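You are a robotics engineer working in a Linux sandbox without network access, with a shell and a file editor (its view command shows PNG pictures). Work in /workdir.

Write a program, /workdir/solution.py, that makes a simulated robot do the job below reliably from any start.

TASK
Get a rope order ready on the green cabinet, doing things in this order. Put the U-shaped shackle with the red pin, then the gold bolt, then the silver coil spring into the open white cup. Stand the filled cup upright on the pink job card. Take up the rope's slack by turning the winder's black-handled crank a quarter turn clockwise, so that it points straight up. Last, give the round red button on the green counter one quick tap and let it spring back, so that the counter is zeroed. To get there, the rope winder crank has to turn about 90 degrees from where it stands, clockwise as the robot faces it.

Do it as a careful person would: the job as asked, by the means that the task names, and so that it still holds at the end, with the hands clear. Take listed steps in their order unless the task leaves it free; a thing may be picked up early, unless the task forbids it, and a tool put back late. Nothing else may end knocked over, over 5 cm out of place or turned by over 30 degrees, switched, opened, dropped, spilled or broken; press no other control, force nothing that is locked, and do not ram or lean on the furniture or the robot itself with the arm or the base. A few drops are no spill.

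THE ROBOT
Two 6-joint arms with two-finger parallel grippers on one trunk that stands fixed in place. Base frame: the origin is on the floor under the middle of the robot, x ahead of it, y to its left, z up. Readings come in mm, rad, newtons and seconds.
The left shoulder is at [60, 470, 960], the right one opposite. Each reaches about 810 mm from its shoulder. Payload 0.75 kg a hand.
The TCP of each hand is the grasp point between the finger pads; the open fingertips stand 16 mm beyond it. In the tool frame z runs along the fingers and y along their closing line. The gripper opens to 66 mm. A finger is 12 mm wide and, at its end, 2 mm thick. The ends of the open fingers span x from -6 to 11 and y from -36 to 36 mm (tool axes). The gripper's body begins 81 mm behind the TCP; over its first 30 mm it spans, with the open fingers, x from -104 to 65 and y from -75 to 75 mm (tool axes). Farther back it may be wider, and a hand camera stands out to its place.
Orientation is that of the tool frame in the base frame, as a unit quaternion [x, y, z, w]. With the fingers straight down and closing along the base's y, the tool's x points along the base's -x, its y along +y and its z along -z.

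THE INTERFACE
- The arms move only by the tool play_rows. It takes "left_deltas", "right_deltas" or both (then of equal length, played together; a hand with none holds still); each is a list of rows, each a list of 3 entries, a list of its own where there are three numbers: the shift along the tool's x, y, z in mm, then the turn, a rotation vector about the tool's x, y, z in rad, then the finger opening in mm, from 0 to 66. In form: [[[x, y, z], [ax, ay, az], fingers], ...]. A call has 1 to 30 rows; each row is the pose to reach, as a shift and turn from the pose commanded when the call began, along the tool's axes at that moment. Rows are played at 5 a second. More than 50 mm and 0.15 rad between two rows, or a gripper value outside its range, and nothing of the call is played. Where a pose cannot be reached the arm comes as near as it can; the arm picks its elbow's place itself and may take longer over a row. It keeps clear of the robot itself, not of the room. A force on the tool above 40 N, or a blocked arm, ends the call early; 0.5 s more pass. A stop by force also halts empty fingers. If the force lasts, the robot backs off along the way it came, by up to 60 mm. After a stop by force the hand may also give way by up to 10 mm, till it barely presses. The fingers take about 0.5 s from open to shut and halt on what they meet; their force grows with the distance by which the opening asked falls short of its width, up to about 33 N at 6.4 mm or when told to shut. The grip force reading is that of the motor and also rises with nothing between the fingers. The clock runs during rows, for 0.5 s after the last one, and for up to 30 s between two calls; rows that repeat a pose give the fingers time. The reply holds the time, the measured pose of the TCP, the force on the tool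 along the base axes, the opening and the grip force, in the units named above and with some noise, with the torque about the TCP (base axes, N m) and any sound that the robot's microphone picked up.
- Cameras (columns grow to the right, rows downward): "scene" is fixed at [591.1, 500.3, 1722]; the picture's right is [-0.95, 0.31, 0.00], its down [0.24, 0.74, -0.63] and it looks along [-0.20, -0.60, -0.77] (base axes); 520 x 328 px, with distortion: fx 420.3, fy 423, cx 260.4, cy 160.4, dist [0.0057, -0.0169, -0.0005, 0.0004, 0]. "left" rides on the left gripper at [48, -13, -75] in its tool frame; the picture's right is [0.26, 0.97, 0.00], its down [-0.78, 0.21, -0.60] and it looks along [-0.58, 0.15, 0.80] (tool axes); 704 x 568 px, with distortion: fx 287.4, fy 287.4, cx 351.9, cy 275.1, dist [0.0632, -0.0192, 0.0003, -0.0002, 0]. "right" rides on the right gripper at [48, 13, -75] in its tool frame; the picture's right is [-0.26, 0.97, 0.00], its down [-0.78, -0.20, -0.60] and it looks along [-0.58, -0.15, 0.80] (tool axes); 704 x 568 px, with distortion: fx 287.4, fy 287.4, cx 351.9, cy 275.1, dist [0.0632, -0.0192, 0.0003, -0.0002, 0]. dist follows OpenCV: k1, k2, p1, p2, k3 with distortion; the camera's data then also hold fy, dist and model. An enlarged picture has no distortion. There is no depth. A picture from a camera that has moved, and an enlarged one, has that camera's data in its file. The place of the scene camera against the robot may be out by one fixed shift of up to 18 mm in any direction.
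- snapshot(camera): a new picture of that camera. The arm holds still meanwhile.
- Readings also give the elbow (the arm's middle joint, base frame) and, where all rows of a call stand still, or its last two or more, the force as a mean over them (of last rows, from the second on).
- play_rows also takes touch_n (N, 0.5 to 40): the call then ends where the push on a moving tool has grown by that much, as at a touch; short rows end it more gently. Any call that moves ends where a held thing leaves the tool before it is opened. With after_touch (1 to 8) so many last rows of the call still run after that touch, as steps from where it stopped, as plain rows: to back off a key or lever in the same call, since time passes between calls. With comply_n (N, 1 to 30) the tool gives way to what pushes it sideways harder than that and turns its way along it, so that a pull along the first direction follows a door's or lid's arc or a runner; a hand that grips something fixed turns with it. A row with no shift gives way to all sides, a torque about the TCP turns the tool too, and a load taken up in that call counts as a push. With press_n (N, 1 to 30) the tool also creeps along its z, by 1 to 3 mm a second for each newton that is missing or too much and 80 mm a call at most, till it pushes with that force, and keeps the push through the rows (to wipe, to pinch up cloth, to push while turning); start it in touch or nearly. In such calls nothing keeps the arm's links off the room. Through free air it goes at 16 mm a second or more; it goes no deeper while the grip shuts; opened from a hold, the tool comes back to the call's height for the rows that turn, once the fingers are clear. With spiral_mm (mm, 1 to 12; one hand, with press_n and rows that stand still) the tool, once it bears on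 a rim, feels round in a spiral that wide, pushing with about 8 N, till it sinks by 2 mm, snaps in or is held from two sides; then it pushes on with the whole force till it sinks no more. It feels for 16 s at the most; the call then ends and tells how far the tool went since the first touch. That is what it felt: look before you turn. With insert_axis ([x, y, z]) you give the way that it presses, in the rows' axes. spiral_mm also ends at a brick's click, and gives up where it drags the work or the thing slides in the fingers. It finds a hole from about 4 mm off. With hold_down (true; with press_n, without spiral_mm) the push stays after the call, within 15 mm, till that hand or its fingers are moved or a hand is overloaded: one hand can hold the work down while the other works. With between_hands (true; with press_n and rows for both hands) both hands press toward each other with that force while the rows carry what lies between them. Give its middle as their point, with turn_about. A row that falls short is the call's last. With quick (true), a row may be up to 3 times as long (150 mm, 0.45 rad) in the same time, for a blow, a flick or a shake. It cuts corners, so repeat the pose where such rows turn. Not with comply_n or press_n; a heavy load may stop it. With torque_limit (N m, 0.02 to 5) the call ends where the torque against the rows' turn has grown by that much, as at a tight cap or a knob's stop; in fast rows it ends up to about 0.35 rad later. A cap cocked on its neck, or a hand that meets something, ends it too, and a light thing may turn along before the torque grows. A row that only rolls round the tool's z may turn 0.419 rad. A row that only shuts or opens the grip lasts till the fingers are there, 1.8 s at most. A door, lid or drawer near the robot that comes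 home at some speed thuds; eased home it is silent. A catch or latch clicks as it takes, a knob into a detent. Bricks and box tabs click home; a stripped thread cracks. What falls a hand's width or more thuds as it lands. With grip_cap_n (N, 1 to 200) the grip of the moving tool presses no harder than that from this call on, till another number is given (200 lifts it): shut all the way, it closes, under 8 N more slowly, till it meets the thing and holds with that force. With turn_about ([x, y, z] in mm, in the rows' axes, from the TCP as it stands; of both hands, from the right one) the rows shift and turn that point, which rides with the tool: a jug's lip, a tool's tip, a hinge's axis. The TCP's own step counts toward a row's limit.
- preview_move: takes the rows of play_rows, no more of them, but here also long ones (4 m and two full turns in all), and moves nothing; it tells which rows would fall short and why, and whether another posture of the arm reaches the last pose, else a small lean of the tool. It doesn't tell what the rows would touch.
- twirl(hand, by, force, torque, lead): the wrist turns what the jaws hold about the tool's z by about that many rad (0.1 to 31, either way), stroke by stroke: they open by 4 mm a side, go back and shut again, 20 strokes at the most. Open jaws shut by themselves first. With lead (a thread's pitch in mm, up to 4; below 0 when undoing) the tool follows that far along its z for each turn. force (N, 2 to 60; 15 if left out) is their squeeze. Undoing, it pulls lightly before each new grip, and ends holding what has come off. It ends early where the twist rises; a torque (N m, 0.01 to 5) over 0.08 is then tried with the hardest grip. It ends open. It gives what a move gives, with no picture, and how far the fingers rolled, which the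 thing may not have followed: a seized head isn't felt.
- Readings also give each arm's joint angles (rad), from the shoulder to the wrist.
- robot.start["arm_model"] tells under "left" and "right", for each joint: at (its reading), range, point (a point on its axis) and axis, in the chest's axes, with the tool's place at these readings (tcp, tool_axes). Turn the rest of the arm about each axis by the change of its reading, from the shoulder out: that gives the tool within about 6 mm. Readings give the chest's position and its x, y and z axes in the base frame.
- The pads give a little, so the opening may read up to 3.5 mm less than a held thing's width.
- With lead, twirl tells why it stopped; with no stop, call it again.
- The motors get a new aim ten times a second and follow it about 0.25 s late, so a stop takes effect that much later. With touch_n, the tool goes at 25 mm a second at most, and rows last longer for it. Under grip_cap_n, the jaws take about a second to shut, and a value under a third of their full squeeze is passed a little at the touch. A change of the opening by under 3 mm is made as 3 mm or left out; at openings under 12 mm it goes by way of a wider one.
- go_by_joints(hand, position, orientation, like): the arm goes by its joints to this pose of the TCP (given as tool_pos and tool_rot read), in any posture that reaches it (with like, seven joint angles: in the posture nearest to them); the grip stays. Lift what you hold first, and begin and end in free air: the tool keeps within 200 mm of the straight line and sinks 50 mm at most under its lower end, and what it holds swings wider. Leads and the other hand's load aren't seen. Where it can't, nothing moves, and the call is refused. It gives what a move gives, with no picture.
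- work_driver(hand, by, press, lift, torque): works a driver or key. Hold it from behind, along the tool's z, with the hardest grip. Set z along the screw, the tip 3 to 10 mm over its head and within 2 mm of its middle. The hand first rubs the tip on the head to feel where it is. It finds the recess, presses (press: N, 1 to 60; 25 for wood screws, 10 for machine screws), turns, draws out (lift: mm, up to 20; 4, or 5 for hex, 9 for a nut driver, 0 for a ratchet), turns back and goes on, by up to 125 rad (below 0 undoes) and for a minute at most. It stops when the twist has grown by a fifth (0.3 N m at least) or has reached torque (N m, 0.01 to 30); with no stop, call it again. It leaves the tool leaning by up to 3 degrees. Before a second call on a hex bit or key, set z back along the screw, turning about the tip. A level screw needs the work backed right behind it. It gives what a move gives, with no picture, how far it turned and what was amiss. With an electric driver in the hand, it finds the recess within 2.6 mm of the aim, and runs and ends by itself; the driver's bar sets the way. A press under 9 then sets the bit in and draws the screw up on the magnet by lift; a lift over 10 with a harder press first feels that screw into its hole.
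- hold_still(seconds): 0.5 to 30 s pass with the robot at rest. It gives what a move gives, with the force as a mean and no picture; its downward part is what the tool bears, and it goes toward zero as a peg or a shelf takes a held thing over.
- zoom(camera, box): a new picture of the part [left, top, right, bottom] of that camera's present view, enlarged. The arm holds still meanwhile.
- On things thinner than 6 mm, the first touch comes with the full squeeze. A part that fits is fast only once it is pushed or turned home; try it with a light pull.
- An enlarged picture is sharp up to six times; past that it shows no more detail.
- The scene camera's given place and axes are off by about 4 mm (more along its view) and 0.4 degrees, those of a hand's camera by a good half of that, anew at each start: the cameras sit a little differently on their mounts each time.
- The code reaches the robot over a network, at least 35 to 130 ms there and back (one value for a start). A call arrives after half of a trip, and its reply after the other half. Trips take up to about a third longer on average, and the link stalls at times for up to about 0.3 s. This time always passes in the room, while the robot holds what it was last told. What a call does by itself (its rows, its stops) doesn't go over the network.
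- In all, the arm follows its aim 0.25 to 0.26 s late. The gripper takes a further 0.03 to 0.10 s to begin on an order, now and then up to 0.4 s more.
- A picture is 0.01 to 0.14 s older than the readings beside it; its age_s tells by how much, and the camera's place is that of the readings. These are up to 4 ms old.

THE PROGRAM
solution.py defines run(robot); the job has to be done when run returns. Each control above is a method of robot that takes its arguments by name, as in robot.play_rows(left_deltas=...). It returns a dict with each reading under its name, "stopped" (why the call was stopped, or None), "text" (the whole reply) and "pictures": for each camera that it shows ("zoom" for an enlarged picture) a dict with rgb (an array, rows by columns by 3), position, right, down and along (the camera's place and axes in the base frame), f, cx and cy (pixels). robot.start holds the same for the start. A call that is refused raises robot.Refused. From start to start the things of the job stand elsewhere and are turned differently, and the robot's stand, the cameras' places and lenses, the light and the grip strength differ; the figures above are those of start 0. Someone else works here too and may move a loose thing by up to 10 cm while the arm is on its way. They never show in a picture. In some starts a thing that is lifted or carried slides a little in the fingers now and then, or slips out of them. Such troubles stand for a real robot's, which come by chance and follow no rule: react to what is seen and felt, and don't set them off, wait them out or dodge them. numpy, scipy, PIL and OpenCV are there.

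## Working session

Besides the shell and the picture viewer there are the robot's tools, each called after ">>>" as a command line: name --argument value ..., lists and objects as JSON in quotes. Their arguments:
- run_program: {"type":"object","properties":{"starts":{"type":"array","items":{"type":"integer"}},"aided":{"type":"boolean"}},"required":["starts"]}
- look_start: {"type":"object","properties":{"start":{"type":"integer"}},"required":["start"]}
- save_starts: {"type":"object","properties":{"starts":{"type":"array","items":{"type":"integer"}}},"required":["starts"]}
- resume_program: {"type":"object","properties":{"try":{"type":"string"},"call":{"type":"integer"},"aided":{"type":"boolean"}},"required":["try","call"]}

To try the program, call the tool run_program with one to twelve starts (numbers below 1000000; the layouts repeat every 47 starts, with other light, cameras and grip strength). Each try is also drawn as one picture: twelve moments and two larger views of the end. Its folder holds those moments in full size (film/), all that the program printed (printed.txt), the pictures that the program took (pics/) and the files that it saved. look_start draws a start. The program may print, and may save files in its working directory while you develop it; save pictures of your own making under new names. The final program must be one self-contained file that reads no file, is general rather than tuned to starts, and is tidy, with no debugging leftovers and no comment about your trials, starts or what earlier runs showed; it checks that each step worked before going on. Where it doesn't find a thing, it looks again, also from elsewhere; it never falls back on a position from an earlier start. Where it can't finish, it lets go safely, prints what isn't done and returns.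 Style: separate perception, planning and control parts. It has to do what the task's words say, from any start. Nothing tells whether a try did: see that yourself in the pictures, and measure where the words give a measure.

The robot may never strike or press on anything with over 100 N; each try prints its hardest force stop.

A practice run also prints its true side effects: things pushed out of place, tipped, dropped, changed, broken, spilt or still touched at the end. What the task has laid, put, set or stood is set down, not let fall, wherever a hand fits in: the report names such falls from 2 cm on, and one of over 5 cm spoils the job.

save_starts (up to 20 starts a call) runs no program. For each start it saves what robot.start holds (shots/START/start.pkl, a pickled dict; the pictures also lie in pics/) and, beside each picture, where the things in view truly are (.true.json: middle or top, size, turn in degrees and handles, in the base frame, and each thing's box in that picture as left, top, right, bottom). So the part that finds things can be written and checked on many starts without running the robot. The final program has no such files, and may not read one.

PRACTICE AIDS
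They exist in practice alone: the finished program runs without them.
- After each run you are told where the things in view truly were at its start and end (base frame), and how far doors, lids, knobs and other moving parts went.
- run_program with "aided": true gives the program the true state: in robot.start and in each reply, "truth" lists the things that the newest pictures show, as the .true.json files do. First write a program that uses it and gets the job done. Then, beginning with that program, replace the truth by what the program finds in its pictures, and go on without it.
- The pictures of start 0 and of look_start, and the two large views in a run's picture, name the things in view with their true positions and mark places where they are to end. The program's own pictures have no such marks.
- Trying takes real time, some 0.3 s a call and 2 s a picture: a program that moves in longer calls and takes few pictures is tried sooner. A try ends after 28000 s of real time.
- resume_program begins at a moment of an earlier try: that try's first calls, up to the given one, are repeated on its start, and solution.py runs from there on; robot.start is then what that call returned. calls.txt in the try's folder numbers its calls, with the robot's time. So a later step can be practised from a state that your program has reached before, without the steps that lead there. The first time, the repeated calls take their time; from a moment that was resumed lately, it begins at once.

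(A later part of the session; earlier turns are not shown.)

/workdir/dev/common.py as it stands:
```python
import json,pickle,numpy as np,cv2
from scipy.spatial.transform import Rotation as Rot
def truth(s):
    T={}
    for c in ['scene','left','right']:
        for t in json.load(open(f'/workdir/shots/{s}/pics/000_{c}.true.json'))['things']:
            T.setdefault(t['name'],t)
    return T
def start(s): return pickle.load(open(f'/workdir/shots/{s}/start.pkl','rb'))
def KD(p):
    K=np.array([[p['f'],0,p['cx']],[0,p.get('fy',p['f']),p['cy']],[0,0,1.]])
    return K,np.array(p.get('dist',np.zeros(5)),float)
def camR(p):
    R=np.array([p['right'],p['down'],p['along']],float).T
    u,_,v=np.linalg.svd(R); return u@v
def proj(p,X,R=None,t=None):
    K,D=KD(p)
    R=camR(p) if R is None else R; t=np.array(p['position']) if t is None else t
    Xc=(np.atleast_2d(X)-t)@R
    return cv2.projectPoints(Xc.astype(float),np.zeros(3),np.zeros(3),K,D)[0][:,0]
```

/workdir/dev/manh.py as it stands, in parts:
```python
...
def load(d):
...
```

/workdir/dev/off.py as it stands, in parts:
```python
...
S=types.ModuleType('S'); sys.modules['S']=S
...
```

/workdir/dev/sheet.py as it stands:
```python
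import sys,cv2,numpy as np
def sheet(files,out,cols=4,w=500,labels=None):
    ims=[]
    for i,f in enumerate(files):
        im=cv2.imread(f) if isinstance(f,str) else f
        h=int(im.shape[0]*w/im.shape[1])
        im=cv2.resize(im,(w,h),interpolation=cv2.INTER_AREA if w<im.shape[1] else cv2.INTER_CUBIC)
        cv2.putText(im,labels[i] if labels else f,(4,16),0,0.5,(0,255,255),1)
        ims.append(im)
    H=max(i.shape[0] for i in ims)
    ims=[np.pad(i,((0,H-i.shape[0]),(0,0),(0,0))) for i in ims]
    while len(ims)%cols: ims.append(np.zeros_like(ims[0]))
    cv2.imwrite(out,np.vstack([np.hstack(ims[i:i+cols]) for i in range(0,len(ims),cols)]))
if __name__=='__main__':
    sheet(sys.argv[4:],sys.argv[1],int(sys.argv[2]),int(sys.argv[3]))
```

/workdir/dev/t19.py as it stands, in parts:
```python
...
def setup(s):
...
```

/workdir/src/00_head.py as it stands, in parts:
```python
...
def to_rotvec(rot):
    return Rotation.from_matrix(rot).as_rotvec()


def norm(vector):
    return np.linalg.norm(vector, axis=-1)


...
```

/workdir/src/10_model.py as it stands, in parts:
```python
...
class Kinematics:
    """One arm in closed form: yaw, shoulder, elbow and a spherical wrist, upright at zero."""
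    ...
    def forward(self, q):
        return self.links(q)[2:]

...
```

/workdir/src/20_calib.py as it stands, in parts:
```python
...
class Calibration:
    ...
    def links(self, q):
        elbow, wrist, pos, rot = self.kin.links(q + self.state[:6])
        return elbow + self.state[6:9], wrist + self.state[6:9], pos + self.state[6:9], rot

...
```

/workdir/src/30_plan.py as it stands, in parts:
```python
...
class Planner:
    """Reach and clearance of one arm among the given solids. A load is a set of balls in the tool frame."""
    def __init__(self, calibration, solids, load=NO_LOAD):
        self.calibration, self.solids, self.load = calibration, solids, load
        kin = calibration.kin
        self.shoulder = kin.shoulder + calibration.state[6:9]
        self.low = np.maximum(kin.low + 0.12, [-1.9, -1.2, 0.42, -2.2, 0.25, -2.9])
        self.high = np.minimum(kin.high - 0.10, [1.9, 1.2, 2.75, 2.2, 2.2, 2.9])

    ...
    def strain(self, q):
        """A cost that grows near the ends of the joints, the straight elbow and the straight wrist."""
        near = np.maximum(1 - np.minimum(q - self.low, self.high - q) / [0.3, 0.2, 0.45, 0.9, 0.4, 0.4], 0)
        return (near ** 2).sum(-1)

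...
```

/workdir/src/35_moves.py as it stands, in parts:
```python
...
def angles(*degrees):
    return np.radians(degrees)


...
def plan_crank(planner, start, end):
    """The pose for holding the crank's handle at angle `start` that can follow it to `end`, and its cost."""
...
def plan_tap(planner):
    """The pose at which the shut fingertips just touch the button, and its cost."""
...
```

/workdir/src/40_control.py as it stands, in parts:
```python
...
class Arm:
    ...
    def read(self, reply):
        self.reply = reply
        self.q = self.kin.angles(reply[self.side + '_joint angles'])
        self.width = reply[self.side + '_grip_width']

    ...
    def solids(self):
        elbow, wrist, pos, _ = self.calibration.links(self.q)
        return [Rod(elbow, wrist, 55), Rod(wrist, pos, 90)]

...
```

```bash
cd /workdir && cat src/40_control.py src/50_task.py; cat dev/hook.py dev/x_fill.py dev/build.sh
```

```text
# ======================================================================================
# Control
# ======================================================================================
class Trouble(Exception):
    """A step did not go as planned."""


class Arm:
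    """One arm. Its joints stick, so commands lead the wanted angles by the lag that the joints show."""

    def __init__(self, robot, side):
        self.robot, self.side = robot, side
        self.kin = Kinematics(robot.start['arm_model'][side], np.array(robot.start['chest position']))
        self.read(robot.start)
        self.calibration = Calibration(self.kin, self.q, View(robot.start['pictures'][side]))
        self.command = self.kin.forward(self.q)
        self.command_known = False
        self.opening = WIDE_OPEN
        self.way = np.ones(6, int)
        self.learnt_lag = np.zeros((2, 6))
        self.load = NO_LOAD

    def read(self, reply):
        self.reply = reply
        self.q = self.kin.angles(reply[self.side + '_joint angles'])
        self.width = reply[self.side + '_grip_width']

    def pose(self):
        return Pose(*self.calibration.tool(self.q))

    def solids(self):
        elbow, wrist, pos, _ = self.calibration.links(self.q)
        return [Rod(elbow, wrist, 55), Rod(wrist, pos, 90)]

    def load_corners(self):
        """Corners round what the hand carries, in the station frame."""
        corners = (self.load[:, None, :3] + (self.load[:, None, 3:] + 3) * grid(*[(-1, 1)] * 3)).reshape(-1, 3)
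        return [corners @ self.pose().rot.T + self.pose().pos] if len(corners) else []

    def lag(self, q, way):
        """Reading minus command for joints that last moved back (way 0) or forward (way 1)."""
        weight = 1.44 * np.sin(q[1] + self.kin.bend) + 2.33 * np.sin(q[1] + q[2])
        usual = np.radians([[0.15, max(weight - 1.2, 0.5), 0.9, 0.2, 0.3, 0.15], [-0.1, -0.05, 0.0, -0.1, -0.25, -0.1]])
        return (usual + self.learnt_lag)[way, range(6)]

    def commands(self, path):
        """Commanded joint angles that make the readings follow a path."""
        turning_point, commands = self.q, []
        for q in path:
            step = q - turning_point
            moves = np.where(self.way == 1, (step > 0) | (step < -0.002), (step < 0) | (step > 0.002))
            self.way = np.where(moves, step > 0, self.way).astype(int)
            turning_point = np.where(moves, q, turning_point)
            commands.append(turning_point - self.lag(q, self.way))
        return np.array(commands)

    def poses(self, commands, speed):
        """Poses along commanded joint angles, one a row, at this speed in mm/s."""
        corners = np.vstack([self.kin.inverse(*self.command), commands])
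        pos, rot = self.kin.forward(corners)
        turns = norm(to_rotvec(rot[1:] @ np.swapaxes(rot[:-1], 1, 2)))
        rows = np.r_[0, np.cumsum(np.maximum(norm(np.diff(pos, axis=0)), 330 * turns) * 5 / speed + 1e-6)]
        marks = np.linspace(0, rows[-1], int(np.ceil(rows[-1])) + 1)[1:]
        return list(zip(*self.kin.forward(np.stack([np.interp(marks, rows, c) for c in corners.T], 1))))

    def play(self, poses, **options):
        """Play commanded poses; returns why the arm stopped early, or None."""
        for first in range(0, len(poses), 30):
            part, (pos, rot) = poses[first:first + 30], self.command
            rows = [[(rot.T @ (p - pos)).tolist(), to_rotvec(rot.T @ r).tolist(), float(self.opening)] for p, r in part]
            self.read(self.robot.play_rows(**{self.side + '_deltas': rows}, **options))
            if self.reply['stopped']:
                self.command, self.command_known = self.reached([self.command] + part), False
                return self.reply['stopped']
            self.command = part[-1]
        return None

    def reached(self, poses):
        """The pose on a commanded line that the tool has got to: a stop leaves the command there."""
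        q = self.kin.inverse(*map(np.array, zip(*poses)))
        pos, rot = self.kin.forward(np.vstack([np.linspace(a, b, 30) for a, b in zip(q, q[1:])]))
        nearest = norm(pos - self.kin.forward(self.q)[0]).argmin()
        return pos[nearest], rot[nearest]

    def take_bearings(self):
        """After a stop the commanded pose is not told, so set it afresh. For free air only."""
        if not self.command_known:
            pos, rot = self.kin.forward(self.q - self.lag(self.q, self.way))
            self.read(self.robot.go_by_joints(hand=self.side, position=pos.tolist(),
                                              orientation=Rotation.from_matrix(rot).as_quat().tolist(),
                                              like=self.reply[self.side + '_joint angles']))
            self.command, self.command_known = (pos, rot), True

    def follow(self, path, speed=200, free=True, **options):
        """Move along joint angles. Moves through free air also refine the lag."""
        start = self.q
        commands = self.commands(path)
        stopped = self.play(self.poses(commands, speed), **options)
        if free and not stopped:
            surprise = self.q - commands[-1] - self.lag(self.q, self.way)
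            moved = np.abs(self.q - start) > 0.004
            self.learnt_lag[self.way, range(6)] += 0.6 * moved * np.clip(surprise, -0.012, 0.012)
        return stopped

    def settle(self, pose, tolerance=1.5):
        """Correct the arm, in free air, till it has this pose."""
        for _ in range(3):
            if norm(self.pose().pos - pose.pos) > tolerance:
                self.follow([self.calibration.joints(pose.pos, pose.rot)], 60)

    def slide(self, pose, speed=100, **options):
        """Move straight to a pose; returns why the arm stopped early, or None."""
        here = self.pose()
        turn = to_rotvec(pose.rot @ here.rot.T)
        share = np.linspace(0, 1, int(max(norm(pose.pos - here.pos) / 8, norm(turn) / 0.04)) + 2)[1:, None]
        path = self.calibration.joints(here.pos + share * (pose.pos - here.pos), from_rotvec(share * turn) @ here.rot)
        return self.follow(path, speed, **options)

    def grip(self, opening, rows=1):
        self.opening = opening
        return self.play([self.command] * rows)

    def look(self):
        """A view from the hand's camera, once the arm is at rest."""
        self.play([self.command])
        return self.calibration.level(self.robot.snapshot(camera=self.side)['pictures'][self.side], self.width)




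# ======================================================================================
# The job
# ======================================================================================
class Job:
    # Looks that cover the top: x, y, distance, pitch and turn to the side.
    SURVEY = [(-80, -300, 280, 0.1, 0), (90, -330, 280, 0.3, -0.3), (-80, -100, 260, 0.2, 0.3)]
    SEARCH = [(90, -200, 260, 0.3, 0.1), (-140, -380, 200, 0, -0.3), (-140, -220, 200, 0, 0), (-130, -20, 200, 0.2, 0.3),
              (0, -380, 200, 0.1, 0), (0, -200, 200, 0.1, 0), (-110, 130, 260, 0.6, 0.3)]
    RESTS = {'left': np.array([-220, 340, 1130]), 'right': np.array([-220, -380, 1130])}

    def __init__(self, robot):
        self.robot, self.world = robot, World()
        self.left, self.right = Arm(robot, 'left'), Arm(robot, 'right')

    # ---- Moving and looking

    def planner(self, arm, *without, extra=()):
        other = self.left if arm is self.right else self.right
        return Planner(arm.calibration, self.world.solids(*without) + other.solids() + list(extra), arm.load)

    def travel(self, arm, q, speed=200):
        """Go through free air to a posture."""
        arm.take_bearings()
        path = None if q is None else self.planner(arm).route(arm.q, q, arm.width)
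        if path is None:
            raise Trouble(f'no clear way for the {arm.side} arm')
        self.expect_no_stop(arm.follow(path, speed))

    def go_to(self, arm, pose, speed=200):
        self.travel(arm, arm.calibration.joints(pose.pos, pose.rot), speed)

    @staticmethod
    def expect_no_stop(stopped):
        if stopped:
            raise Trouble(stopped)

    def rest(self, arm):
        self.travel(arm, self.planner(arm).rest_near(self.RESTS[arm.side], arm.width))

    def aim(self, arm, x, y, distance, pitch=0.1, side=0.0, z=TOP):
        """Point the hand's camera at a place; False if no posture does."""
        q = self.planner(arm).look_at(np.array([x, y, z], float), distance, arm.q, arm.width, pitch, side)
        if q is not None:
            self.travel(arm, q)
        return q is not None

    def look(self, arm):
        view = arm.look()
        arm.calibration.anchor(view)
        self.world.update(view, arm.load_corners())
        return view

    def find_bearings(self):
        """Find the station, and survey the top with the right hand."""
        arms, pictures = (self.left, self.right), self.robot.start['pictures']
        scene = View(pictures['scene'])
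        first = [arm.calibration.level(pictures[arm.side], arm.width) for arm in arms]
        station = find_station([scene] + first)
        for arm in arms:
            arm.calibration.start_at(station)
        if self.left.pose().pos[1] < 250:
            self.rest(self.left)
        self.world.things[CUP] = Thing(CUP, np.array([60, -270, TOP]))
        views = first[1:] + [self.right.look() for look in self.SURVEY if self.aim(self.right, *look)]
        self.world.things.clear()
        self.right.calibration.start_at(np.zeros(3))
        for view in views:
            self.right.calibration.place(view)
        station = find_station([scene] + views)
        for arm in arms:
            arm.calibration.start_at(station)
        for view in views[::-1]:
            self.right.calibration.anchor(view)
        for view in views:
            self.right.calibration.place(view)
            self.world.update(view, [])
        for kind in (CUP, FILTER, CARD):
            self.know(kind)

    def know(self, kind):
        """Where a thing lies; it is searched for if that is not known well."""
        def known():
            return kind in self.world.things and self.world.things[kind].error < 12

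        def looks():
            for look in [None] + self.SURVEY[:1] + self.SEARCH + self.SURVEY[1:]:
                hint = self.world.things.get(kind)
                if look:
                    yield look
                    hint = self.world.things.get(kind) if kind in self.world.in_sight else None
                if hint:
                    yield *hint.pos[:2] - [25, 0], 230
                    yield *self.world.things[kind].pos[:2], 190, 0.1, 0.5

        for look in looks():
            if known():
                break
            if self.aim(self.right, *look):
                self.look(self.right)
        if not known():
            raise Trouble(f'the {kind.name} was not found')
        return self.world.things[kind]

    def approach(self, kind, plan, distance, tries=4):
        """Hover over a thing, and plan for it as seen from there. plan(thing) gives a pose, and more."""
        arm, seen_from = self.right, None
        for _ in range(tries + 1):
            planned = plan(self.know(kind))
            hover = planned[0].back(distance)
            if seen_from and kind in self.world.in_sight and hover.near(seen_from, 30, 0.4) and hover.near(arm.pose(), 30, 0.4):
                return planned
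            self.go_to(arm, hover)
            self.look(arm)
            seen_from = arm.pose()
            if kind not in self.world.in_sight:
                self.world.things[kind].error = max(self.world.things[kind].error, 20)
        raise Trouble(f'the {kind.name} is not seen from near by')

    # ---- Handling

    def take(self, kind, pose, opening, load, least_width):
        """Reach down, close on a thing and check that it is held."""
        arm = self.right
        arm.opening = opening
        self.expect_no_stop(arm.slide(pose.back(50)) or arm.slide(pose.back(28)))
        arm.settle(pose.back(28))
        self.expect_no_stop(arm.slide(pose, 50, free=False))
        print('  at', kind.name, arm.pose().pos - pose.pos, arm.reply['right_wrist_force'])
        arm.grip(0, 3)
        print('  width', arm.width, arm.reply['right_grip_force'], arm.pose().pos - pose.pos)
        if arm.width < least_width:
            raise Trouble(f'the fingers missed the {kind.name}')
        arm.load = load
        self.world.lying.remove(kind)
        del self.world.things[kind]

    def put_in_cup(self, kind):
        arm, hold = self.right, HOLDS[kind]

        def grasp(part):
            return required(plan_grasp(self.planner(arm, kind), part, arm.pose().rot), f'the {kind.name} is out of reach')

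        def filling(cup):
            pose, _ = plan_filling(self.planner(arm, CUP, extra=[CupInside(cup)]), cup, hold.after)
            return [required(pose, 'the cup is out of reach')]

        pose, opening, load = self.approach(kind, grasp, 60)
        self.take(kind, pose, opening, load, hold.width / 2)
        self.expect_no_stop(arm.slide(pose.back(45), free=False))
        pose, = self.approach(CUP, filling, 115)
        self.expect_no_stop(arm.slide(pose.back(78)))
        arm.settle(pose.back(78))
        stopped = arm.slide(pose, 25, free=False, touch_n=7)
        print('  in cup', bool(stopped), arm.pose().pos - pose.pos, arm.width, arm.reply['right_wrist_force'])
        arm.grip(arm.width + hold.after - hold.width + 2, 2)
        arm.load = NO_LOAD
        self.expect_no_stop(arm.slide(pose.back(100), free=False))
        arm.grip(WIDE_OPEN)
        self.look(arm)

    def move_cup(self, goal):
        arm = self.right

        def pinch(cup):
            take, stand, _ = plan_pinch(self.planner(arm, CUP), cup, goal)
            return required(take, 'the cup is out of reach'), stand, take.local(balls_of(cup))

        cup = self.know(CUP)
        self.aim(arm, *cup.pos[:2], 170)
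        self.look(arm)
        take, stand, load = pinch(self.know(CUP))
        self.go_to(arm, take.back(60))
        self.look(arm)
        self.take(CUP, take, PINCH_OPENING, load, -1)
        self.expect_no_stop(arm.slide(take.shifted(25 * Z), 50, free=False))
        arm.look()
        self.go_to(arm, stand.shifted(25 * Z), 100)
        arm.settle(stand.shifted(25 * Z))
        arm.look()
        self.expect_no_stop(arm.slide(stand, 30, free=False))
        print('  stood', arm.pose().pos - stand.pos, arm.width, arm.reply['right_wrist_force'])
        arm.grip(PINCH_OPENING, 2)
        arm.load = NO_LOAD
        self.world.lying.insert(0, CUP)
        self.world.things[CUP] = Thing(CUP, goal, error=10)
        self.expect_no_stop(arm.slide(stand.back(60), free=False))
        arm.grip(WIDE_OPEN)
        self.aim(arm, *goal[:2], 170)
        self.look(arm)

    def bring_cup_near(self):
        arm, cup = self.right, self.know(CUP)
        planner = self.planner(arm, CUP)
        if norm((cup.pos - planner.shoulder)[:2]) < 625:
            return
        for kind in HOLDS:
            self.know(kind)
        planner = self.planner(arm, CUP)
        places, room, off_card = free_places(planner.solids, self.know(CARD), 55)
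        reach = norm((places - planner.shoulder)[:, :2])
        cost = (np.maximum(reach - 560, 0) / 40) ** 2 + (np.maximum(45 - room, 0) / 20) ** 2 + norm(places - cup.pos) / 200 + (np.maximum(10 - off_card, 0) / 10) ** 2
        goal = places[np.where((room > 8) & (off_card > -3), cost, np.inf).argmin()]
        print('cup to', goal, 'from', cup.pos)
        self.move_cup(goal)


def required(value, complaint):
    if value is None:
        raise Trouble(complaint)
    return value

# ---- development hook
import pickle as _pk, traceback as _tb
_LOG=[]
class _Proxy:
    def __init__(s,r): s._r=r; s.start=r.start; s.Refused=r.Refused; s.n=0
    def __getattr__(s,name):
        f=getattr(s._r,name)
        def g(**k):
            r=f(**k); s.n+=1
            _LOG.append((s.n,name,k,{a:({c:{x:y for x,y in p.items() if x!='rgb'} for c,p in b.items()} if a=='pictures' else b) for a,b in r.items()}))
            if r.get('stopped'): print('   [call %d stopped: %s]'%(s.n,r['stopped'][:90]))
            for line in r.get('text','').split('\n'):
                if any(w in line.lower() for w in ('sound','heard','click','thud','left the')) : print('   [call %d: %s]'%(s.n,line[:150]))
            return r
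        return g
_run=run
def run(robot):
    np.set_printoptions(precision=1,suppress=True,linewidth=170)
    _LOG.append((0,'start',{},{a:({c:{x:y for x,y in p.items() if x!='rgb'} for c,p in b.items()} if a=='pictures' else b) for a,b in robot.start.items()}))
    try: _run(_Proxy(robot))
    finally: _pk.dump(_LOG,open('log.pkl','wb'))
def run(robot):
    job=Job(robot); job.find_bearings()
    print('station',-job.right.calibration.state[6:9])
    for k,t in job.world.things.items(): print(k.name,t.pos-job.right.calibration.state[6:9],'%.0f err %.1f'%(np.degrees(t.yaw),t.error))
    job.bring_cup_near()
    for k in HOLDS: job.put_in_cup(k)
    job.move_cup(job.know(CARD).pos)
#!/bin/bash
# build.sh [experiment file] : sources + hook;  build.sh final : sources only
cd /workdir
if [ "$1" = final ]; then cat src/*.py > solution.py; else cat src/*.py $1 dev/hook.py > solution.py; fi
python3 -m py_compile solution.py
```

```bash
cd /workdir && cat dev/off.py dev/t19.py dev/calls.py dev/pics.py; ls dev runs
```

```text
import sys,glob,os,json,pickle,types
import numpy as np,cv2
from common import truth,start
from sheet import sheet
S=types.ModuleType('S'); sys.modules['S']=S
exec(compile(''.join(open(f).read() for f in sorted(glob.glob('/workdir/src/*.py'))),'S','exec'),S.__dict__)
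np.set_printoptions(precision=2,suppress=True,linewidth=190)
def pic(f):
    p=json.load(open(f[:-4]+'.json')); p['rgb']=cv2.imread(f)[...,::-1]; return p
def bgr(v): return np.ascontiguousarray(v.rgb[...,::-1].clip(0,255).astype(np.uint8))
def draw_model(v,im=None):
    im=bgr(v) if im is None else im
    pts=np.vstack([np.linspace(*[np.r_[(pl,e) if ax==0 else (e,pl),880] for e in ex],90) for ax,pl,sd,ex,so in S.BORDERS])
    for m in v.marks: cv2.circle(im,tuple(m[2].astype(int)),7,(255,0,255),2)
    for u in v.project(pts): cv2.circle(im,tuple((u*8).astype(int)),8,(0,0,255),-1,cv2.LINE_AA,3)
    for s in S.WINDER:
        m=v.cover([s.outline()],0).astype(np.uint8)
        cv2.drawContours(im,cv2.findContours(m,cv2.RETR_LIST,cv2.CHAIN_APPROX_SIMPLE)[0],-1,(255,255,0),1)
    return im
def replay(run,verbose=False):
    """calibrated views of a run, with the truth in the station frame"""
    d='/workdir/runs/'+run; L=pickle.load(open(d+'/log.pkl','rb')); st=L[0][3]; s=int(run.split('start')[1].split('_')[0])
    T=dict(truth(s%47))
    for n,name,k,r in L:
        for t in r.get('truth',[]) or []: T.setdefault(t['name'],t)
    pv=np.array(T['rope winder crank']['pivot'])*[1,1,0]; C={}
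    for h in ('left','right'):
        k=S.Kinematics(st['arm_model'][h],np.array(st['chest position'])); p=dict(st['pictures'][h]); p['rgb']=cv2.imread(f'{d}/pics/000_{h}.png')[...,::-1]
        C[h]=S.Calibration(k,k.angles(st[h+'_joint angles']),S.View(p)); C[h].start_at(pv+[8,-10,0])
    F=sorted((f for f in glob.glob(d+'/pics/*.png') if not os.path.basename(f).startswith('000')),key=lambda f:int(os.path.basename(f).split('_')[0])); V=[]; last=st; i=0
    for n,name,k,r in L[1:]:
        if 'time' in r: last=r
        if name in('snapshot','zoom'):
            h=k['camera']; f=F[i]; i+=1
            if h=='scene' or name=='zoom': continue
            p=dict(r['pictures'][h]); p['rgb']=cv2.imread(f)[...,::-1]
            old=C[h].state.copy(); v=C[h].level(p,last[h+'_grip_width']); C[h].anchor(v); pp,pr=(a[0,0] for a in C[h].camera(v.q[None],old[None])); v.name=run[4:]+'/'+os.path.basename(f)[:-4]; v.h=h; v.n=n; v.last=last; V.append(v)
            if verbose: print(v.name,'innov',v.pos-pp,np.degrees(S.to_rotvec(v.rot@pr.T)),len(v.marks),'%.1f'%v.doubt)
    return V,{n:(np.array(t['centre'])-pv,t.get('yaw')) for n,t in T.items()},C,pv
RUNS=sorted(os.path.basename(r) for r in glob.glob('/workdir/runs/00[89]_*'))
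def cached(run):
    V,T,pv=pickle.load(open('/tmp/c_%s.pkl'%run,'rb'))
    for v in V: v.rgb=v.rgb.astype(np.float32); v.tint=v.tint.astype(np.float32)
    return V,T,pv
from off import *
import time
N={S.SHACKLE:'shackle',S.BOLT:'hex bolt',S.CUP:'stain cup',S.FILTER:'new oil filter',S.CARD:'index card',S.SPRING:'coil spring'}
def setup(s):
    st=start(s); T=truth(s); pv=np.array(T['rope winder crank']['pivot'])*[1,1,0]; W=S.World(); C={}
    for k,n in N.items():
        if n in T: W.things[k]=S.Thing(k,S.at_height(np.array(T[n]['centre'])-pv,880),np.radians(T[n]['yaw']))
    if S.FILTER not in W.things:
        try: W.things[S.FILTER]=S.Thing(S.FILTER,S.at_height(FIL[s],880))
        except KeyError: pass
    for h in('left','right'):
        k=S.Kinematics(st['arm_model'][h],np.array(st['chest position'])); C[h]=S.Calibration(k,k.angles(st[h+'_joint angles']),S.View(st['pictures'][h])); C[h].start_at(pv)
    return W,C
FIL={1:(110,-310),16:(186,-310),40:(179,-310),14:(103,-310),21:(96,-310),26:(130,-359),30:(130,-388),37:(130,-394),4:(130,-351),46:(130,-344),9:(182,-310)}
def desc(p,P):
    if p is None: return 'NONE'
    z=p.rot[:,2]; return 't%2.0f r%3.0f s%4.0f'%(np.degrees(np.arccos(-z[2])),np.degrees(np.arcsin(p.rot[2,1])),np.degrees(P.joints(p.pos,p.rot)[5]))
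if __name__=='__main__':
  for s in eval(sys.argv[1]):
    W,C=setup(s); c=C['right']; o='%2d'%s; t0=time.time(); cup=W.things[S.CUP]; gone=[]
    for k in (S.SHACKLE,S.BOLT,S.SPRING):
        gone.append(k); P=S.Planner(c,W.solids(*gone)); g=S.plan_grasp(P,W.things[k],S.DOWN)
        if g is None: o+=' | %s NONE'%k.name; continue
        o+=' | '+desc(g[0],P)+' o%d'%g[1]
        if k is S.SHACKLE:
            P=S.Planner(c,W.solids(S.CUP,*gone)+[S.CupInside(cup)],g[2]); p,cost=S.plan_filling(P,cup,S.HOLDS[k].after)
            o+=' fill d%3.0f '%S.norm((cup.pos-P.shoulder)[:2])+desc(p,P)+' c%.1f'%cost
    P=S.Planner(c,W.solids(S.CUP,*gone)); a,b,cost=S.plan_pinch(P,cup,W.things[S.CARD].pos); o+=' | pinch '+desc(a,P)+' c%.1f'%cost
    print(o,'%.1fs'%(time.time()-t0))
from off import *
run=sys.argv[1]; a,b=int(sys.argv[2]),int(sys.argv[3]); h=sys.argv[4] if len(sys.argv)>4 else 'right'
np.set_printoptions(precision=1)
L=pickle.load(open('/workdir/runs/%s/log.pkl'%run,'rb'))
for n,name,k,r in L:
    if a<=n<=b:
        if 'time' not in r: print(n,name); continue
        d=k.get(h+'_deltas')
        print(n,name[:4],'%.1f'%r['time'],len(d) if d else '',np.array(d[-1][0]) if d else '','%.0f'%d[-1][2] if d else '',{x:y for x,y in k.items() if x in('touch_n','quick')} or '','p',np.array(r[h+'_tool_pos']),'F',np.array(r[h+'_wrist_force']),'w',r[h+'_grip_width'],'q3 %.2f'%r[h+'_joint angles'][3],(r['stopped'] or '')[:int(os.environ.get('W',400))])
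from off import *
run=sys.argv[1]; d='/workdir/runs/%s/pics/'%run
F=sorted((f for f in glob.glob(d+'*.png') if not os.path.basename(f).startswith('000')),key=lambda f:int(os.path.basename(f).split('_')[0]))
L=pickle.load(open(d+'../log.pkl','rb')); N=[e[0] for e in L if e[1] in('snapshot','zoom')]
a,b=int(sys.argv[2]),int(sys.argv[3]); cols=int(sys.argv[4]) if len(sys.argv)>4 else 4
sel=[(n,f) for n,f in zip(N,F[-len(N):]) if a<=n<=b]
sheet([cv2.imread(f) for n,f in sel],'../view/a.png',cols,1880//cols if cols>2 else 704,['call %d'%n for n,f in sel])
dev:
ba.py
ba_0.pkl
ba_3.pkl
ba_3.txt
ba_6.pkl
ba_6.txt
base.py
build.sh
cache.py
calls.py
common.py
fing.py
fitm.py
hook.py
hough.py
kin.py
lag.py
lag2.py
manh.py
off.py
ortho.py
pics.py
reach.py
shape.py
sheet.py
st_err.py
summ.py
t1.py
t10.py
t11.py
t12.py
t13.py
t14.py
t15.py
t16.py
t17.py
t18.py
t19.py
t2.py
t3.py
t4.py
t5.py
t6.py
t7.py
t8.py
t9.py
x_collect.py
x_dyn.py
x_fill.py
x_shape.py
x_survey.py

runs:
004_start0
005_start0
005_start3
005_start6
006_start0
007_start0
008_start1
008_start16
008_start40
009_start14
009_start21
009_start26
009_start30
009_start37
009_start4
009_start46
009_start9
010_start0
010_start1
```

View /workdir/start0/pics/000_scene.png

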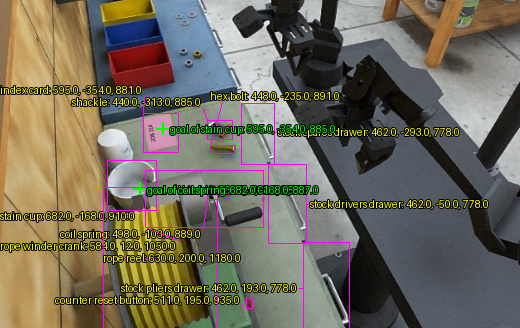

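```bash
cd /workdir/dev && cat > t20.py <<'EOF'
from off import *
def jac(k,q):
    p,r=k.forward(q); J=[]
    for i in range(6):
        d=np.zeros(6); d[i]=1e-5; p2,r2=k.forward(q+d); J.append(np.r_[(p2-p)/1e-5/1000,S.to_rotvec(r2@r.T)/1e-5])
    return np.array(J).T
rows=[]
for run in sorted(glob.glob('/workdir/runs/0*')):
    if not os.path.exists(run+'/log.pkl') or int(os.path.basename(run)[:3])<8: continue
    L=pickle.load(open(run+'/log.pkl','rb')); st=L[0][3]
    k=S.Kinematics(st['arm_model']['right'],np.array(st['chest position'])); T=[]
    for n,name,kw,r in L[1:]:
        if 'time' in r and ('right_deltas' in kw):
            q=k.angles(r['right_joint angles']); w=np.r_[r['right_wrist_force'],r['right_wrist_torque']]
            tau=jac(k,q).T@w; T.append(np.r_[tau,q[1],q[2],np.linalg.norm(w[:3])])
            if r['stopped'] and 'touch' not in r['stopped'][:60].lower(): print('  ',n,q,tau,r['stopped'][:130])
    T=np.array(T); print(os.path.basename(run),len(T),'min',T.min(0)[:6],'max',T.max(0)[:6],'F %.0f'%T[:,-1].max(),'bend %.2f'%k.bend,k.upper,k.fore,k.hand)
EOF
python3 t20.py
```

```text
008_start1 18 min [-0.66 -1.35 -5.86 -0.26 -3.97 -0.05] max [0.56 3.36 7.21 0.57 5.06 0.04] F 27 bend 0.20 305.8557012710406 300.0510123295704 199.71026513426898
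008_start16 18 min [-0.85 -0.67 -5.22 -0.2  -3.89 -0.05] max [0.32 2.29 5.8  0.19 3.55 0.09] F 20 bend 0.20 305.7930182329216 299.9500125020835 199.7036304126693
008_start40 18 min [-0.74 -3.32 -6.28 -0.33 -5.64 -0.06] max [0.84 4.09 6.93 0.38 5.18 0.05] F 28 bend 0.20 305.8949165971871 300.0055499486634 199.704631894205
009_start14 19 min [-0.63 -2.53 -5.02 -0.29 -3.59 -0.06] max [0.58 3.99 6.44 0.32 4.84 0.05] F 25 bend 0.20 305.8670626268871 300.03693106016135 199.7072607593425
009_start21 19 min [-0.74 -2.64 -6.88 -0.22 -5.66 -0.05] max [0.47 4.   7.45 0.38 5.44 0.05] F 30 bend 0.20 305.873339799336 300.02884861292915 199.81746670398957
009_start26 19 min [-0.69 -0.32 -4.78 -0.53 -2.89 -0.06] max [1.47 3.26 5.7  0.42 3.38 0.06] F 20 bend 0.20 305.8768869986746 299.99793332621476 199.8058307457517
009_start30 19 min [-1.44 -3.56 -6.59 -0.49 -5.1  -0.07] max [1.19 3.78 7.56 0.22 5.84 0.04] F 31 bend 0.20 305.86707897385753 300.03756431487045 199.70821214962598
009_start37 19 min [-1.18 -0.88 -6.67 -0.33 -4.84 -0.06] max [0.7  3.16 7.09 0.29 5.76 0.04] F 27 bend 0.20 305.8697435183808 299.92405705444827 199.7066348422103
009_start4 19 min [-0.92 -2.26 -7.07 -0.37 -6.82 -0.04] max [1.2  2.64 5.92 0.29 4.52 0.08] F 36 bend 0.20 305.8500776524342 300.0013499969625 199.80605596427748
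009_start46 19 min [-0.74 -3.21 -6.62 -0.36 -5.28 -0.05] max [0.91 4.08 7.64 0.41 5.62 0.05] F 30 bend 0.20 305.8670626268871 300.0369477247761 199.80565557561195
009_start9 19 min [-0.66 -3.4  -6.86 -0.36 -5.62 -0.05] max [0.65 4.92 6.83 0.42 5.31 0.05] F 27 bend 0.20 305.8231188121657 299.98701638570964 199.71492182608694
   103 [ 0.56  0.78  0.66 -0.08  1.33  0.64] [-0.47 -1.55 -2.45 -0.21 -1.89  0.02] stopped in row 1 (right hand): the force on the tool passed its limit at 40 N (the readings are from after the stop); the commande
   105 [ 0.56  0.78  0.66 -0.09  1.34  0.64] [-0.84  5.4   7.96  0.04  6.07  0.05] stopped in row 3 (right hand): the force on the tool changed by as much as was asked; the commanded pose now lies on the row's lin
010_start0 132 min [ -1.93 -10.16  -7.6   -0.46  -6.18  -0.09] max [2.35 5.89 8.94 0.37 7.19 0.09] F 37 bend 0.20 305.83832330170793 300.0226158142082 199.80923402085295
   58 [ 0.71  0.68  0.83 -0.01  1.46  0.01] [ 0.34 -2.45 -5.3   0.02 -4.01 -0.01] stopped in row 2 (right hand): the force on the tool changed by as much as was asked; the commanded pose now lies on the row's lin
010_start1 94 min [-0.76 -3.96 -7.74 -0.47 -7.07 -0.09] max [1.11 5.33 8.45 0.43 6.54 0.13] F 37 bend 0.20 305.8557012710406 300.0510123295704 199.71026513426898
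```

```bash
cd /workdir/dev && cat > t20.py <<'EOF'
from off import *
def jac(k,q):
    p=k.links(q)[1]; J=[]
    for i in range(3):
        d=np.zeros(6); d[i]=1e-5; J.append((k.links(q+d)[1]-p)/1e-5/1000)
    return np.array(J).T
A=[]
for run in sorted(glob.glob('/workdir/runs/0*')):
    if not os.path.exists(run+'/log.pkl') or int(os.path.basename(run)[:3])<8: continue
    L=pickle.load(open(run+'/log.pkl','rb')); st=L[0][3]
    k=S.Kinematics(st['arm_model']['right'],np.array(st['chest position'])); T=[]
    for n,name,kw,r in L[1:]:
        if 'time' in r and ('right_deltas' in kw):
            q=k.angles(r['right_joint angles']); w=np.array(r['right_wrist_force'])
            tau=jac(k,q).T@w; T.append(np.r_[tau,q[1],q[2],np.linalg.norm(w[:3])])
    T=np.array(T); A.append(T); print(os.path.basename(run),len(T),'min',T.min(0)[:3],'max',T.max(0)[:3],'F %.0f'%T[:,-1].max())
A=np.vstack(A)
import matplotlib; matplotlib.use('Agg'); import matplotlib.pyplot as plt
f,a=plt.subplots(1,3,figsize=(15,4)); a[0].scatter(A[:,1],A[:,2],c=A[:,4],s=8); a[1].scatter(A[:,4],A[:,5],s=8); a[2].scatter(A[:,3],A[:,1],c=A[:,4],s=8); plt.tight_layout(); plt.savefig('../view/a.png',dpi=80)
EOF
python3 t20.py
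```

```text
008_start1 18 min [-0.56 -2.38 -2.57] max [0.56 3.47 2.46] F 27
008_start16 18 min [-0.35 -2.12 -2.11] max [0.2  3.55 2.25] F 20
008_start40 18 min [-0.67 -2.74 -2.07] max [0.65 4.3  2.28] F 28
009_start14 19 min [-0.6  -2.37 -2.29] max [0.26 3.44 2.32] F 25
009_start21 19 min [-0.63 -2.53 -2.18] max [0.62 4.8  2.2 ] F 30
009_start26 19 min [-0.49 -2.03 -1.97] max [0.81 3.26 2.55] F 20
009_start30 19 min [-0.75 -2.48 -2.24] max [0.61 4.01 2.69] F 31
009_start37 19 min [-0.59 -2.79 -2.39] max [0.56 3.86 2.88] F 27
009_start4 19 min [-0.63 -2.33 -1.65] max [0.56 4.55 2.11] F 36
009_start46 19 min [-0.62 -2.75 -2.11] max [0.72 3.8  2.06] F 30
009_start9 19 min [-0.44 -2.47 -2.05] max [0.51 4.38 2.63] F 27
010_start0 132 min [-0.72 -9.35 -6.8 ] max [0.99 5.39 3.09] F 37
010_start1 94 min [-0.73 -3.   -3.54] max [0.71 5.27 2.98] F 37Traceback (most recent call last):
  File "/workdir/dev/t20.py", line 18, in <module>
    import matplotlib; matplotlib.use('Agg'); import matplotlib.pyplot as plt
    ^^^^^^^^^^^^^^^^^
ModuleNotFoundError: No module named 'matplotlib'
```

View /workdir/view/a.png

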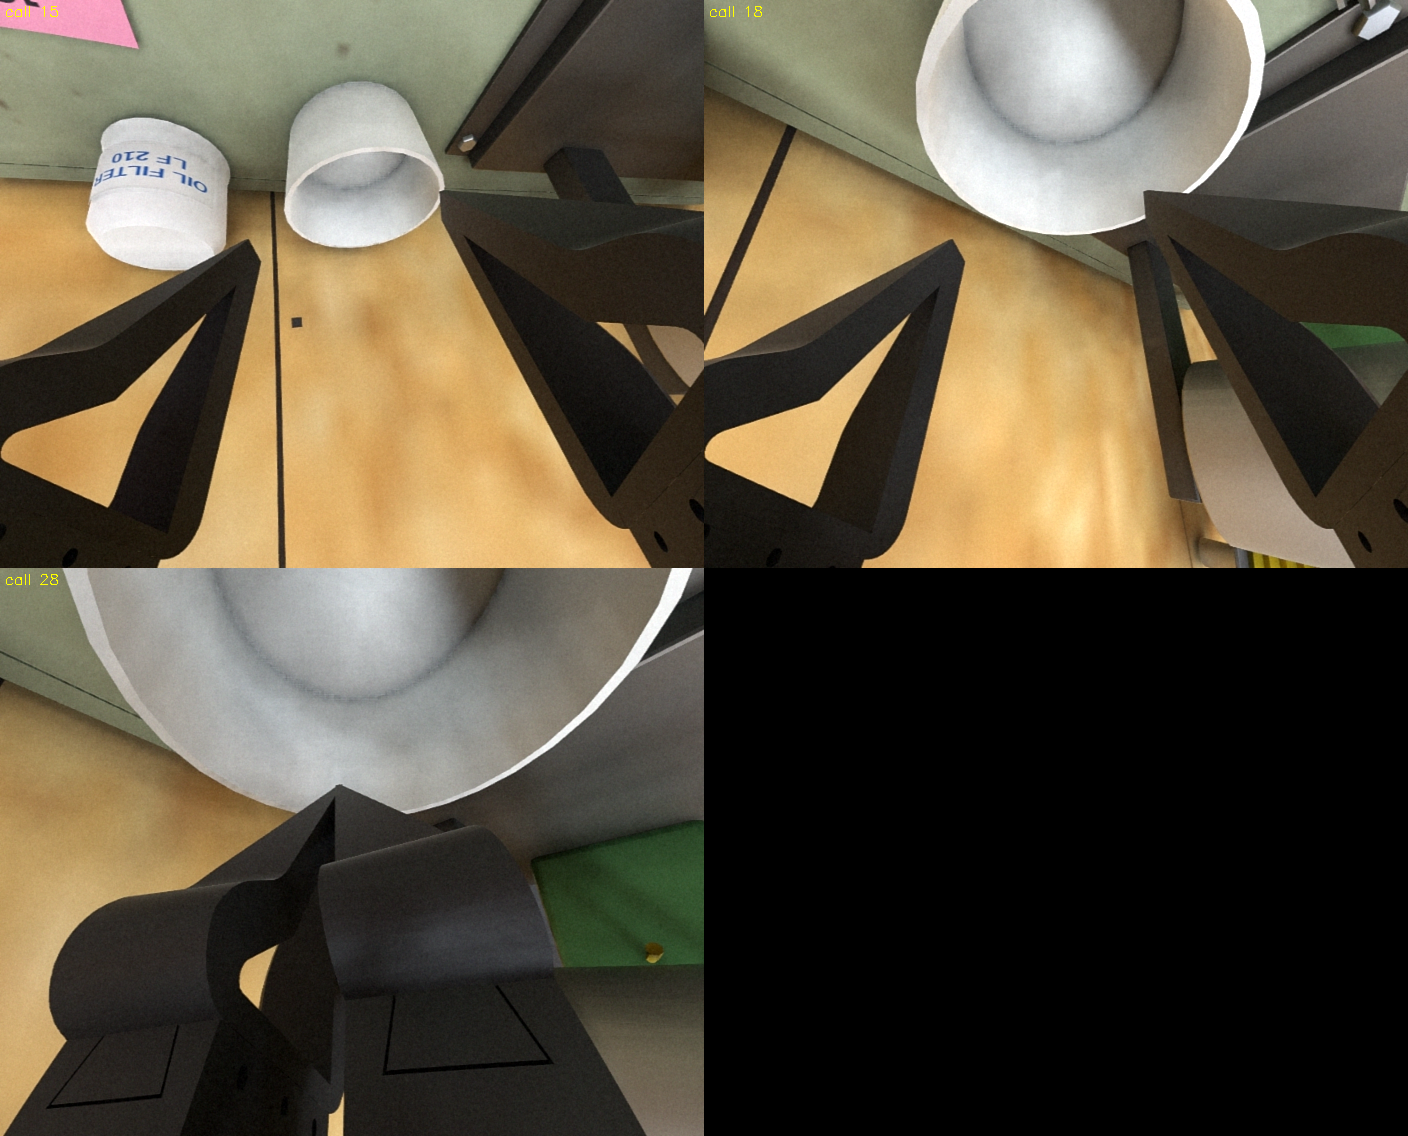

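```bash
cd /workdir/dev && sed -i '/import matplotlib/,$d' t20.py && cat >> t20.py <<'EOF'
for a,b in zip([.4,.6,.7,.8,.9,1,1.2,1.4,1.7,2,2.3],[.6,.7,.8,.9,1,1.2,1.4,1.7,2,2.3,3]):
    m=(A[:,4]>=a)&(A[:,4]<b)
    if m.any(): print(a,b,m.sum(),np.percentile(A[m,5],[50,90,100]),'tau2',np.percentile(A[m,1],[0,10,90,100]),'tau3',np.percentile(A[m,2],[0,10,90,100]))
EOF
python3 t20.py | tail -11; cd .. ; python3 - <<'EOF'
import pickle
L=pickle.load(open('/workdir/runs/010_start0/log.pkl','rb'))
seen=set()
for n,name,k,r in L:
    if r.get('stopped') and r['stopped'][30:70] not in seen: seen.add(r['stopped'][30:70]); print(n,r['stopped'])
print(L[30][3]['text'])
EOF
```

```text
010_start1 94 min [-0.73 -3.   -3.54] max [0.71 5.27 2.98] F 37
0.4 0.6 2 [21.03 21.97 22.21] tau2 [-2.05 -2.05 -2.05 -2.05] tau3 [-0.14 -0.13 -0.04 -0.03]
0.6 0.7 31 [34.33 35.82 36.55] tau2 [-3.05 -2.29  4.55  5.39] tau3 [-1.6  -0.33  1.91  2.93]
0.7 0.8 22 [31.36 33.14 37.07] tau2 [-2.47 -2.1   4.64  5.27] tau3 [-0.62  1.22  2.36  2.89]
0.8 0.9 40 [29.84 32.01 36.7 ] tau2 [-2.79 -2.06  3.9   5.2 ] tau3 [-1.29 -0.36  2.25  2.41]
0.9 1 46 [26.25 29.12 30.03] tau2 [-2.74 -2.21  3.8   4.8 ] tau3 [-1.91 -1.29  2.37  2.63]
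1 1.2 120 [23.37 26.85 28.25] tau2 [-3.   -2.42  3.92  4.83] tau3 [-2.24 -1.89  2.17  2.64]
1.2 1.4 66 [19.76 22.52 26.5 ] tau2 [-2.31 -1.91  4.05  4.54] tau3 [-2.32 -1.83  2.26  2.88]
1.4 1.7 66 [16.11 20.95 23.4 ] tau2 [-9.35 -1.97  3.79  4.25] tau3 [-6.8  -2.22  1.71  3.09]
1.7 2 26 [13.   17.95 19.33] tau2 [-3.   -2.26  3.1   3.52] tau3 [-3.44 -2.31  2.19  2.91]
2 2.3 13 [12.37 15.09 15.5 ] tau2 [-2.73 -1.94  2.54  3.47] tau3 [-3.54 -2.5  -1.67  2.98]
103 stopped in row 1 (right hand): the force on the tool passed its limit at 40 N (the readings are from after the stop); the commanded pose is now the measured one
105 stopped in row 3 (right hand): the force on the tool changed by as much as was asked; the commanded pose now lies on the row's line, as far along as the tool got
111 stopped (right hand): the force on the tool passed its limit at 40 N (the readings are from after the stop); the commanded pose is now the measured one
time: 33.5
left_tool_pos: [300.5, 328.4, 1108.7]
left_tool_rot: [0.257, 0.966, -0.006, -0.007]
left_wrist_force: [3.7, -1.9, 1.1]
left_wrist_torque: [-0.01, 0.07, 0.02]
left_grip_width: 66.1
left_grip_force: 0.2
left_joint angles: [0.522, -0.246, 0.0, 1.674, 0.014, 1.726, 0.002]
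left_elbow: [46.9, 477.9, 1265.0]
right_tool_pos: [532.5, -194.5, 960.4]
right_tool_rot: [-0.469, 0.844, 0.093, 0.242]
right_wrist_force: [20.7, 9.3, 1.5]
right_wrist_torque: [-0.01, 0.34, 0.06]
right_grip_width: 0.0
right_grip_force: 26.1
right_joint angles: [0.454, 0.379, 0.0, 1.475, 0.283, 0.824, -0.707]
right_elbow: [209.1, -396.9, 1217.0]
right joints allow a turn about the tool's z of: [3.665, -2.269]
chest position: [-0.1, 0.0, 959.9]
chest axes: [[1.0, 0.0, 0.0], [0.0, 1.0, 0.0], [0.0, 0.0, 1.0]]
```

```bash
cd /workdir && python3 - <<'EOF'
import re
p='src/30_plan.py'; s=open(p).read()
s=s.replace("[-1.9, -1.2, 0.42, -2.2, 0.25, -2.9]","[-1.9, -1.2, 0.5, -2.2, 0.25, -2.9]")
s=s.replace("""        near = np.maximum(1 - np.minimum(q - self.low, self.high - q) / [0.3, 0.2, 0.45, 0.9, 0.4, 0.4], 0)
        return (near ** 2).sum(-1)""","""        near = np.maximum(1 - np.minimum(q - self.low, self.high - q) / [0.3, 0.2, 0.3, 0.9, 0.4, 0.4], 0)
        return (near ** 2).sum(-1) + (np.maximum(1.15 - q[..., 2], 0) / 0.35) ** 2""")
open(p,'w').write(s)
EOF
cd dev && cat > t21.py <<'EOF'
from t19 import *
for s in range(47):
    W,C=setup(s); o='%2d st %s'%(s,-C['left'].state[6:8])
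    for h in ('left','right'):
        P=S.Planner(C[h],W.solids('crank')); p,c=S.plan_crank(P,0,np.pi/2)
        o+=' | %s crank %.1f'%(h[0],c)+(' z%s'%p.rot[:,2].round(1) if p is not None and h=='left' else '')
        W.crank=np.pi/2; P=S.Planner(C[h],W.solids()); p,c=S.plan_tap(P); W.crank=0
        o+=' tap %.1f'%c+(' z%s'%p.rot[:,2].round(1) if p is not None and h=='left' else '')
    if s%3==0 or s in(16,40): print(o)
EOF
python3 t21.py
```

```text
 0 st [520.  10.] | l crank 1.1 z[ 1.   0.3 -0. ] tap 0.4 z[ 0.9  0.2 -0.5] | r crank 1.1 tap inf
 3 st [520.  10.] | l crank 1.1 z[ 1.   0.3 -0. ] tap 0.4 z[ 0.9  0.2 -0.5] | r crank 1.1 tap inf
 6 st [470. 160.] | l crank 1.3 z[ 1.   0.3 -0. ] tap 0.6 z[ 0.9  0.2 -0.5] | r crank inf tap inf
 9 st [520. 110.] | l crank 1.3 z[ 1.   0.3 -0. ] tap 0.5 z[ 0.9  0.2 -0.5] | r crank inf tap inf
12 st [520. -40.] | l crank 1.3 z[ 1.   0.3 -0. ] tap 0.4 z[ 0.9  0.  -0.5] | r crank 1.1 tap 2.1
15 st [520.  10.] | l crank 1.1 z[ 1.   0.3 -0. ] tap 0.4 z[ 0.9  0.2 -0.5] | r crank 1.1 tap inf
16 st [ 470. -240.] | l crank inf tap 0.4 z[ 0.9 -0.2 -0.5] | r crank 0.3 tap 0.4
18 st [520. 110.] | l crank 1.3 z[ 1.   0.3 -0. ] tap 0.5 z[ 0.9  0.2 -0.5] | r crank inf tap inf
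21 st [520.  60.] | l crank 1.2 z[ 1.   0.3 -0. ] tap 0.5 z[ 0.9  0.2 -0.5] | r crank 5.6 tap inf
24 st [520. -40.] | l crank 1.3 z[1.  0.2 0.1] tap 0.4 z[ 0.9  0.  -0.5] | r crank 1.1 tap 2.1
27 st [420.  10.] | l crank 1.0 z[ 1.   0.3 -0. ] tap 0.4 z[ 0.9  0.  -0.5] | r crank 1.0 tap 1.8
30 st [570. 160.] | l crank 1.5 z[ 1.   0.2 -0.1] tap 0.6 z[ 0.9  0.2 -0.5] | r crank inf tap inf
33 st [420.  10.] | l crank 1.0 z[ 1.   0.3 -0. ] tap 0.4 z[ 0.9  0.  -0.5] | r crank 1.0 tap 1.8
36 st [520. 110.] | l crank 1.3 z[ 1.   0.3 -0. ] tap 0.5 z[ 0.9  0.2 -0.5] | r crank inf tap inf
39 st [420.  10.] | l crank 1.0 z[ 1.   0.3 -0. ] tap 0.4 z[ 0.9  0.  -0.5] | r crank 1.0 tap 1.8
40 st [520. 210.] | l crank 1.6 z[ 1.   0.2 -0.1] tap 0.8 z[ 0.8  0.4 -0.5] | r crank inf tap inf
42 st [520.  60.] | l crank 1.2 z[ 1.   0.3 -0. ] tap 0.5 z[ 0.9  0.2 -0.5] | r crank inf tap inf
45 st [420.  10.] | l crank 1.0 z[ 1.   0.3 -0. ] tap 0.4 z[ 0.9  0.  -0.5] | r crank 1.0 tap 1.8
```

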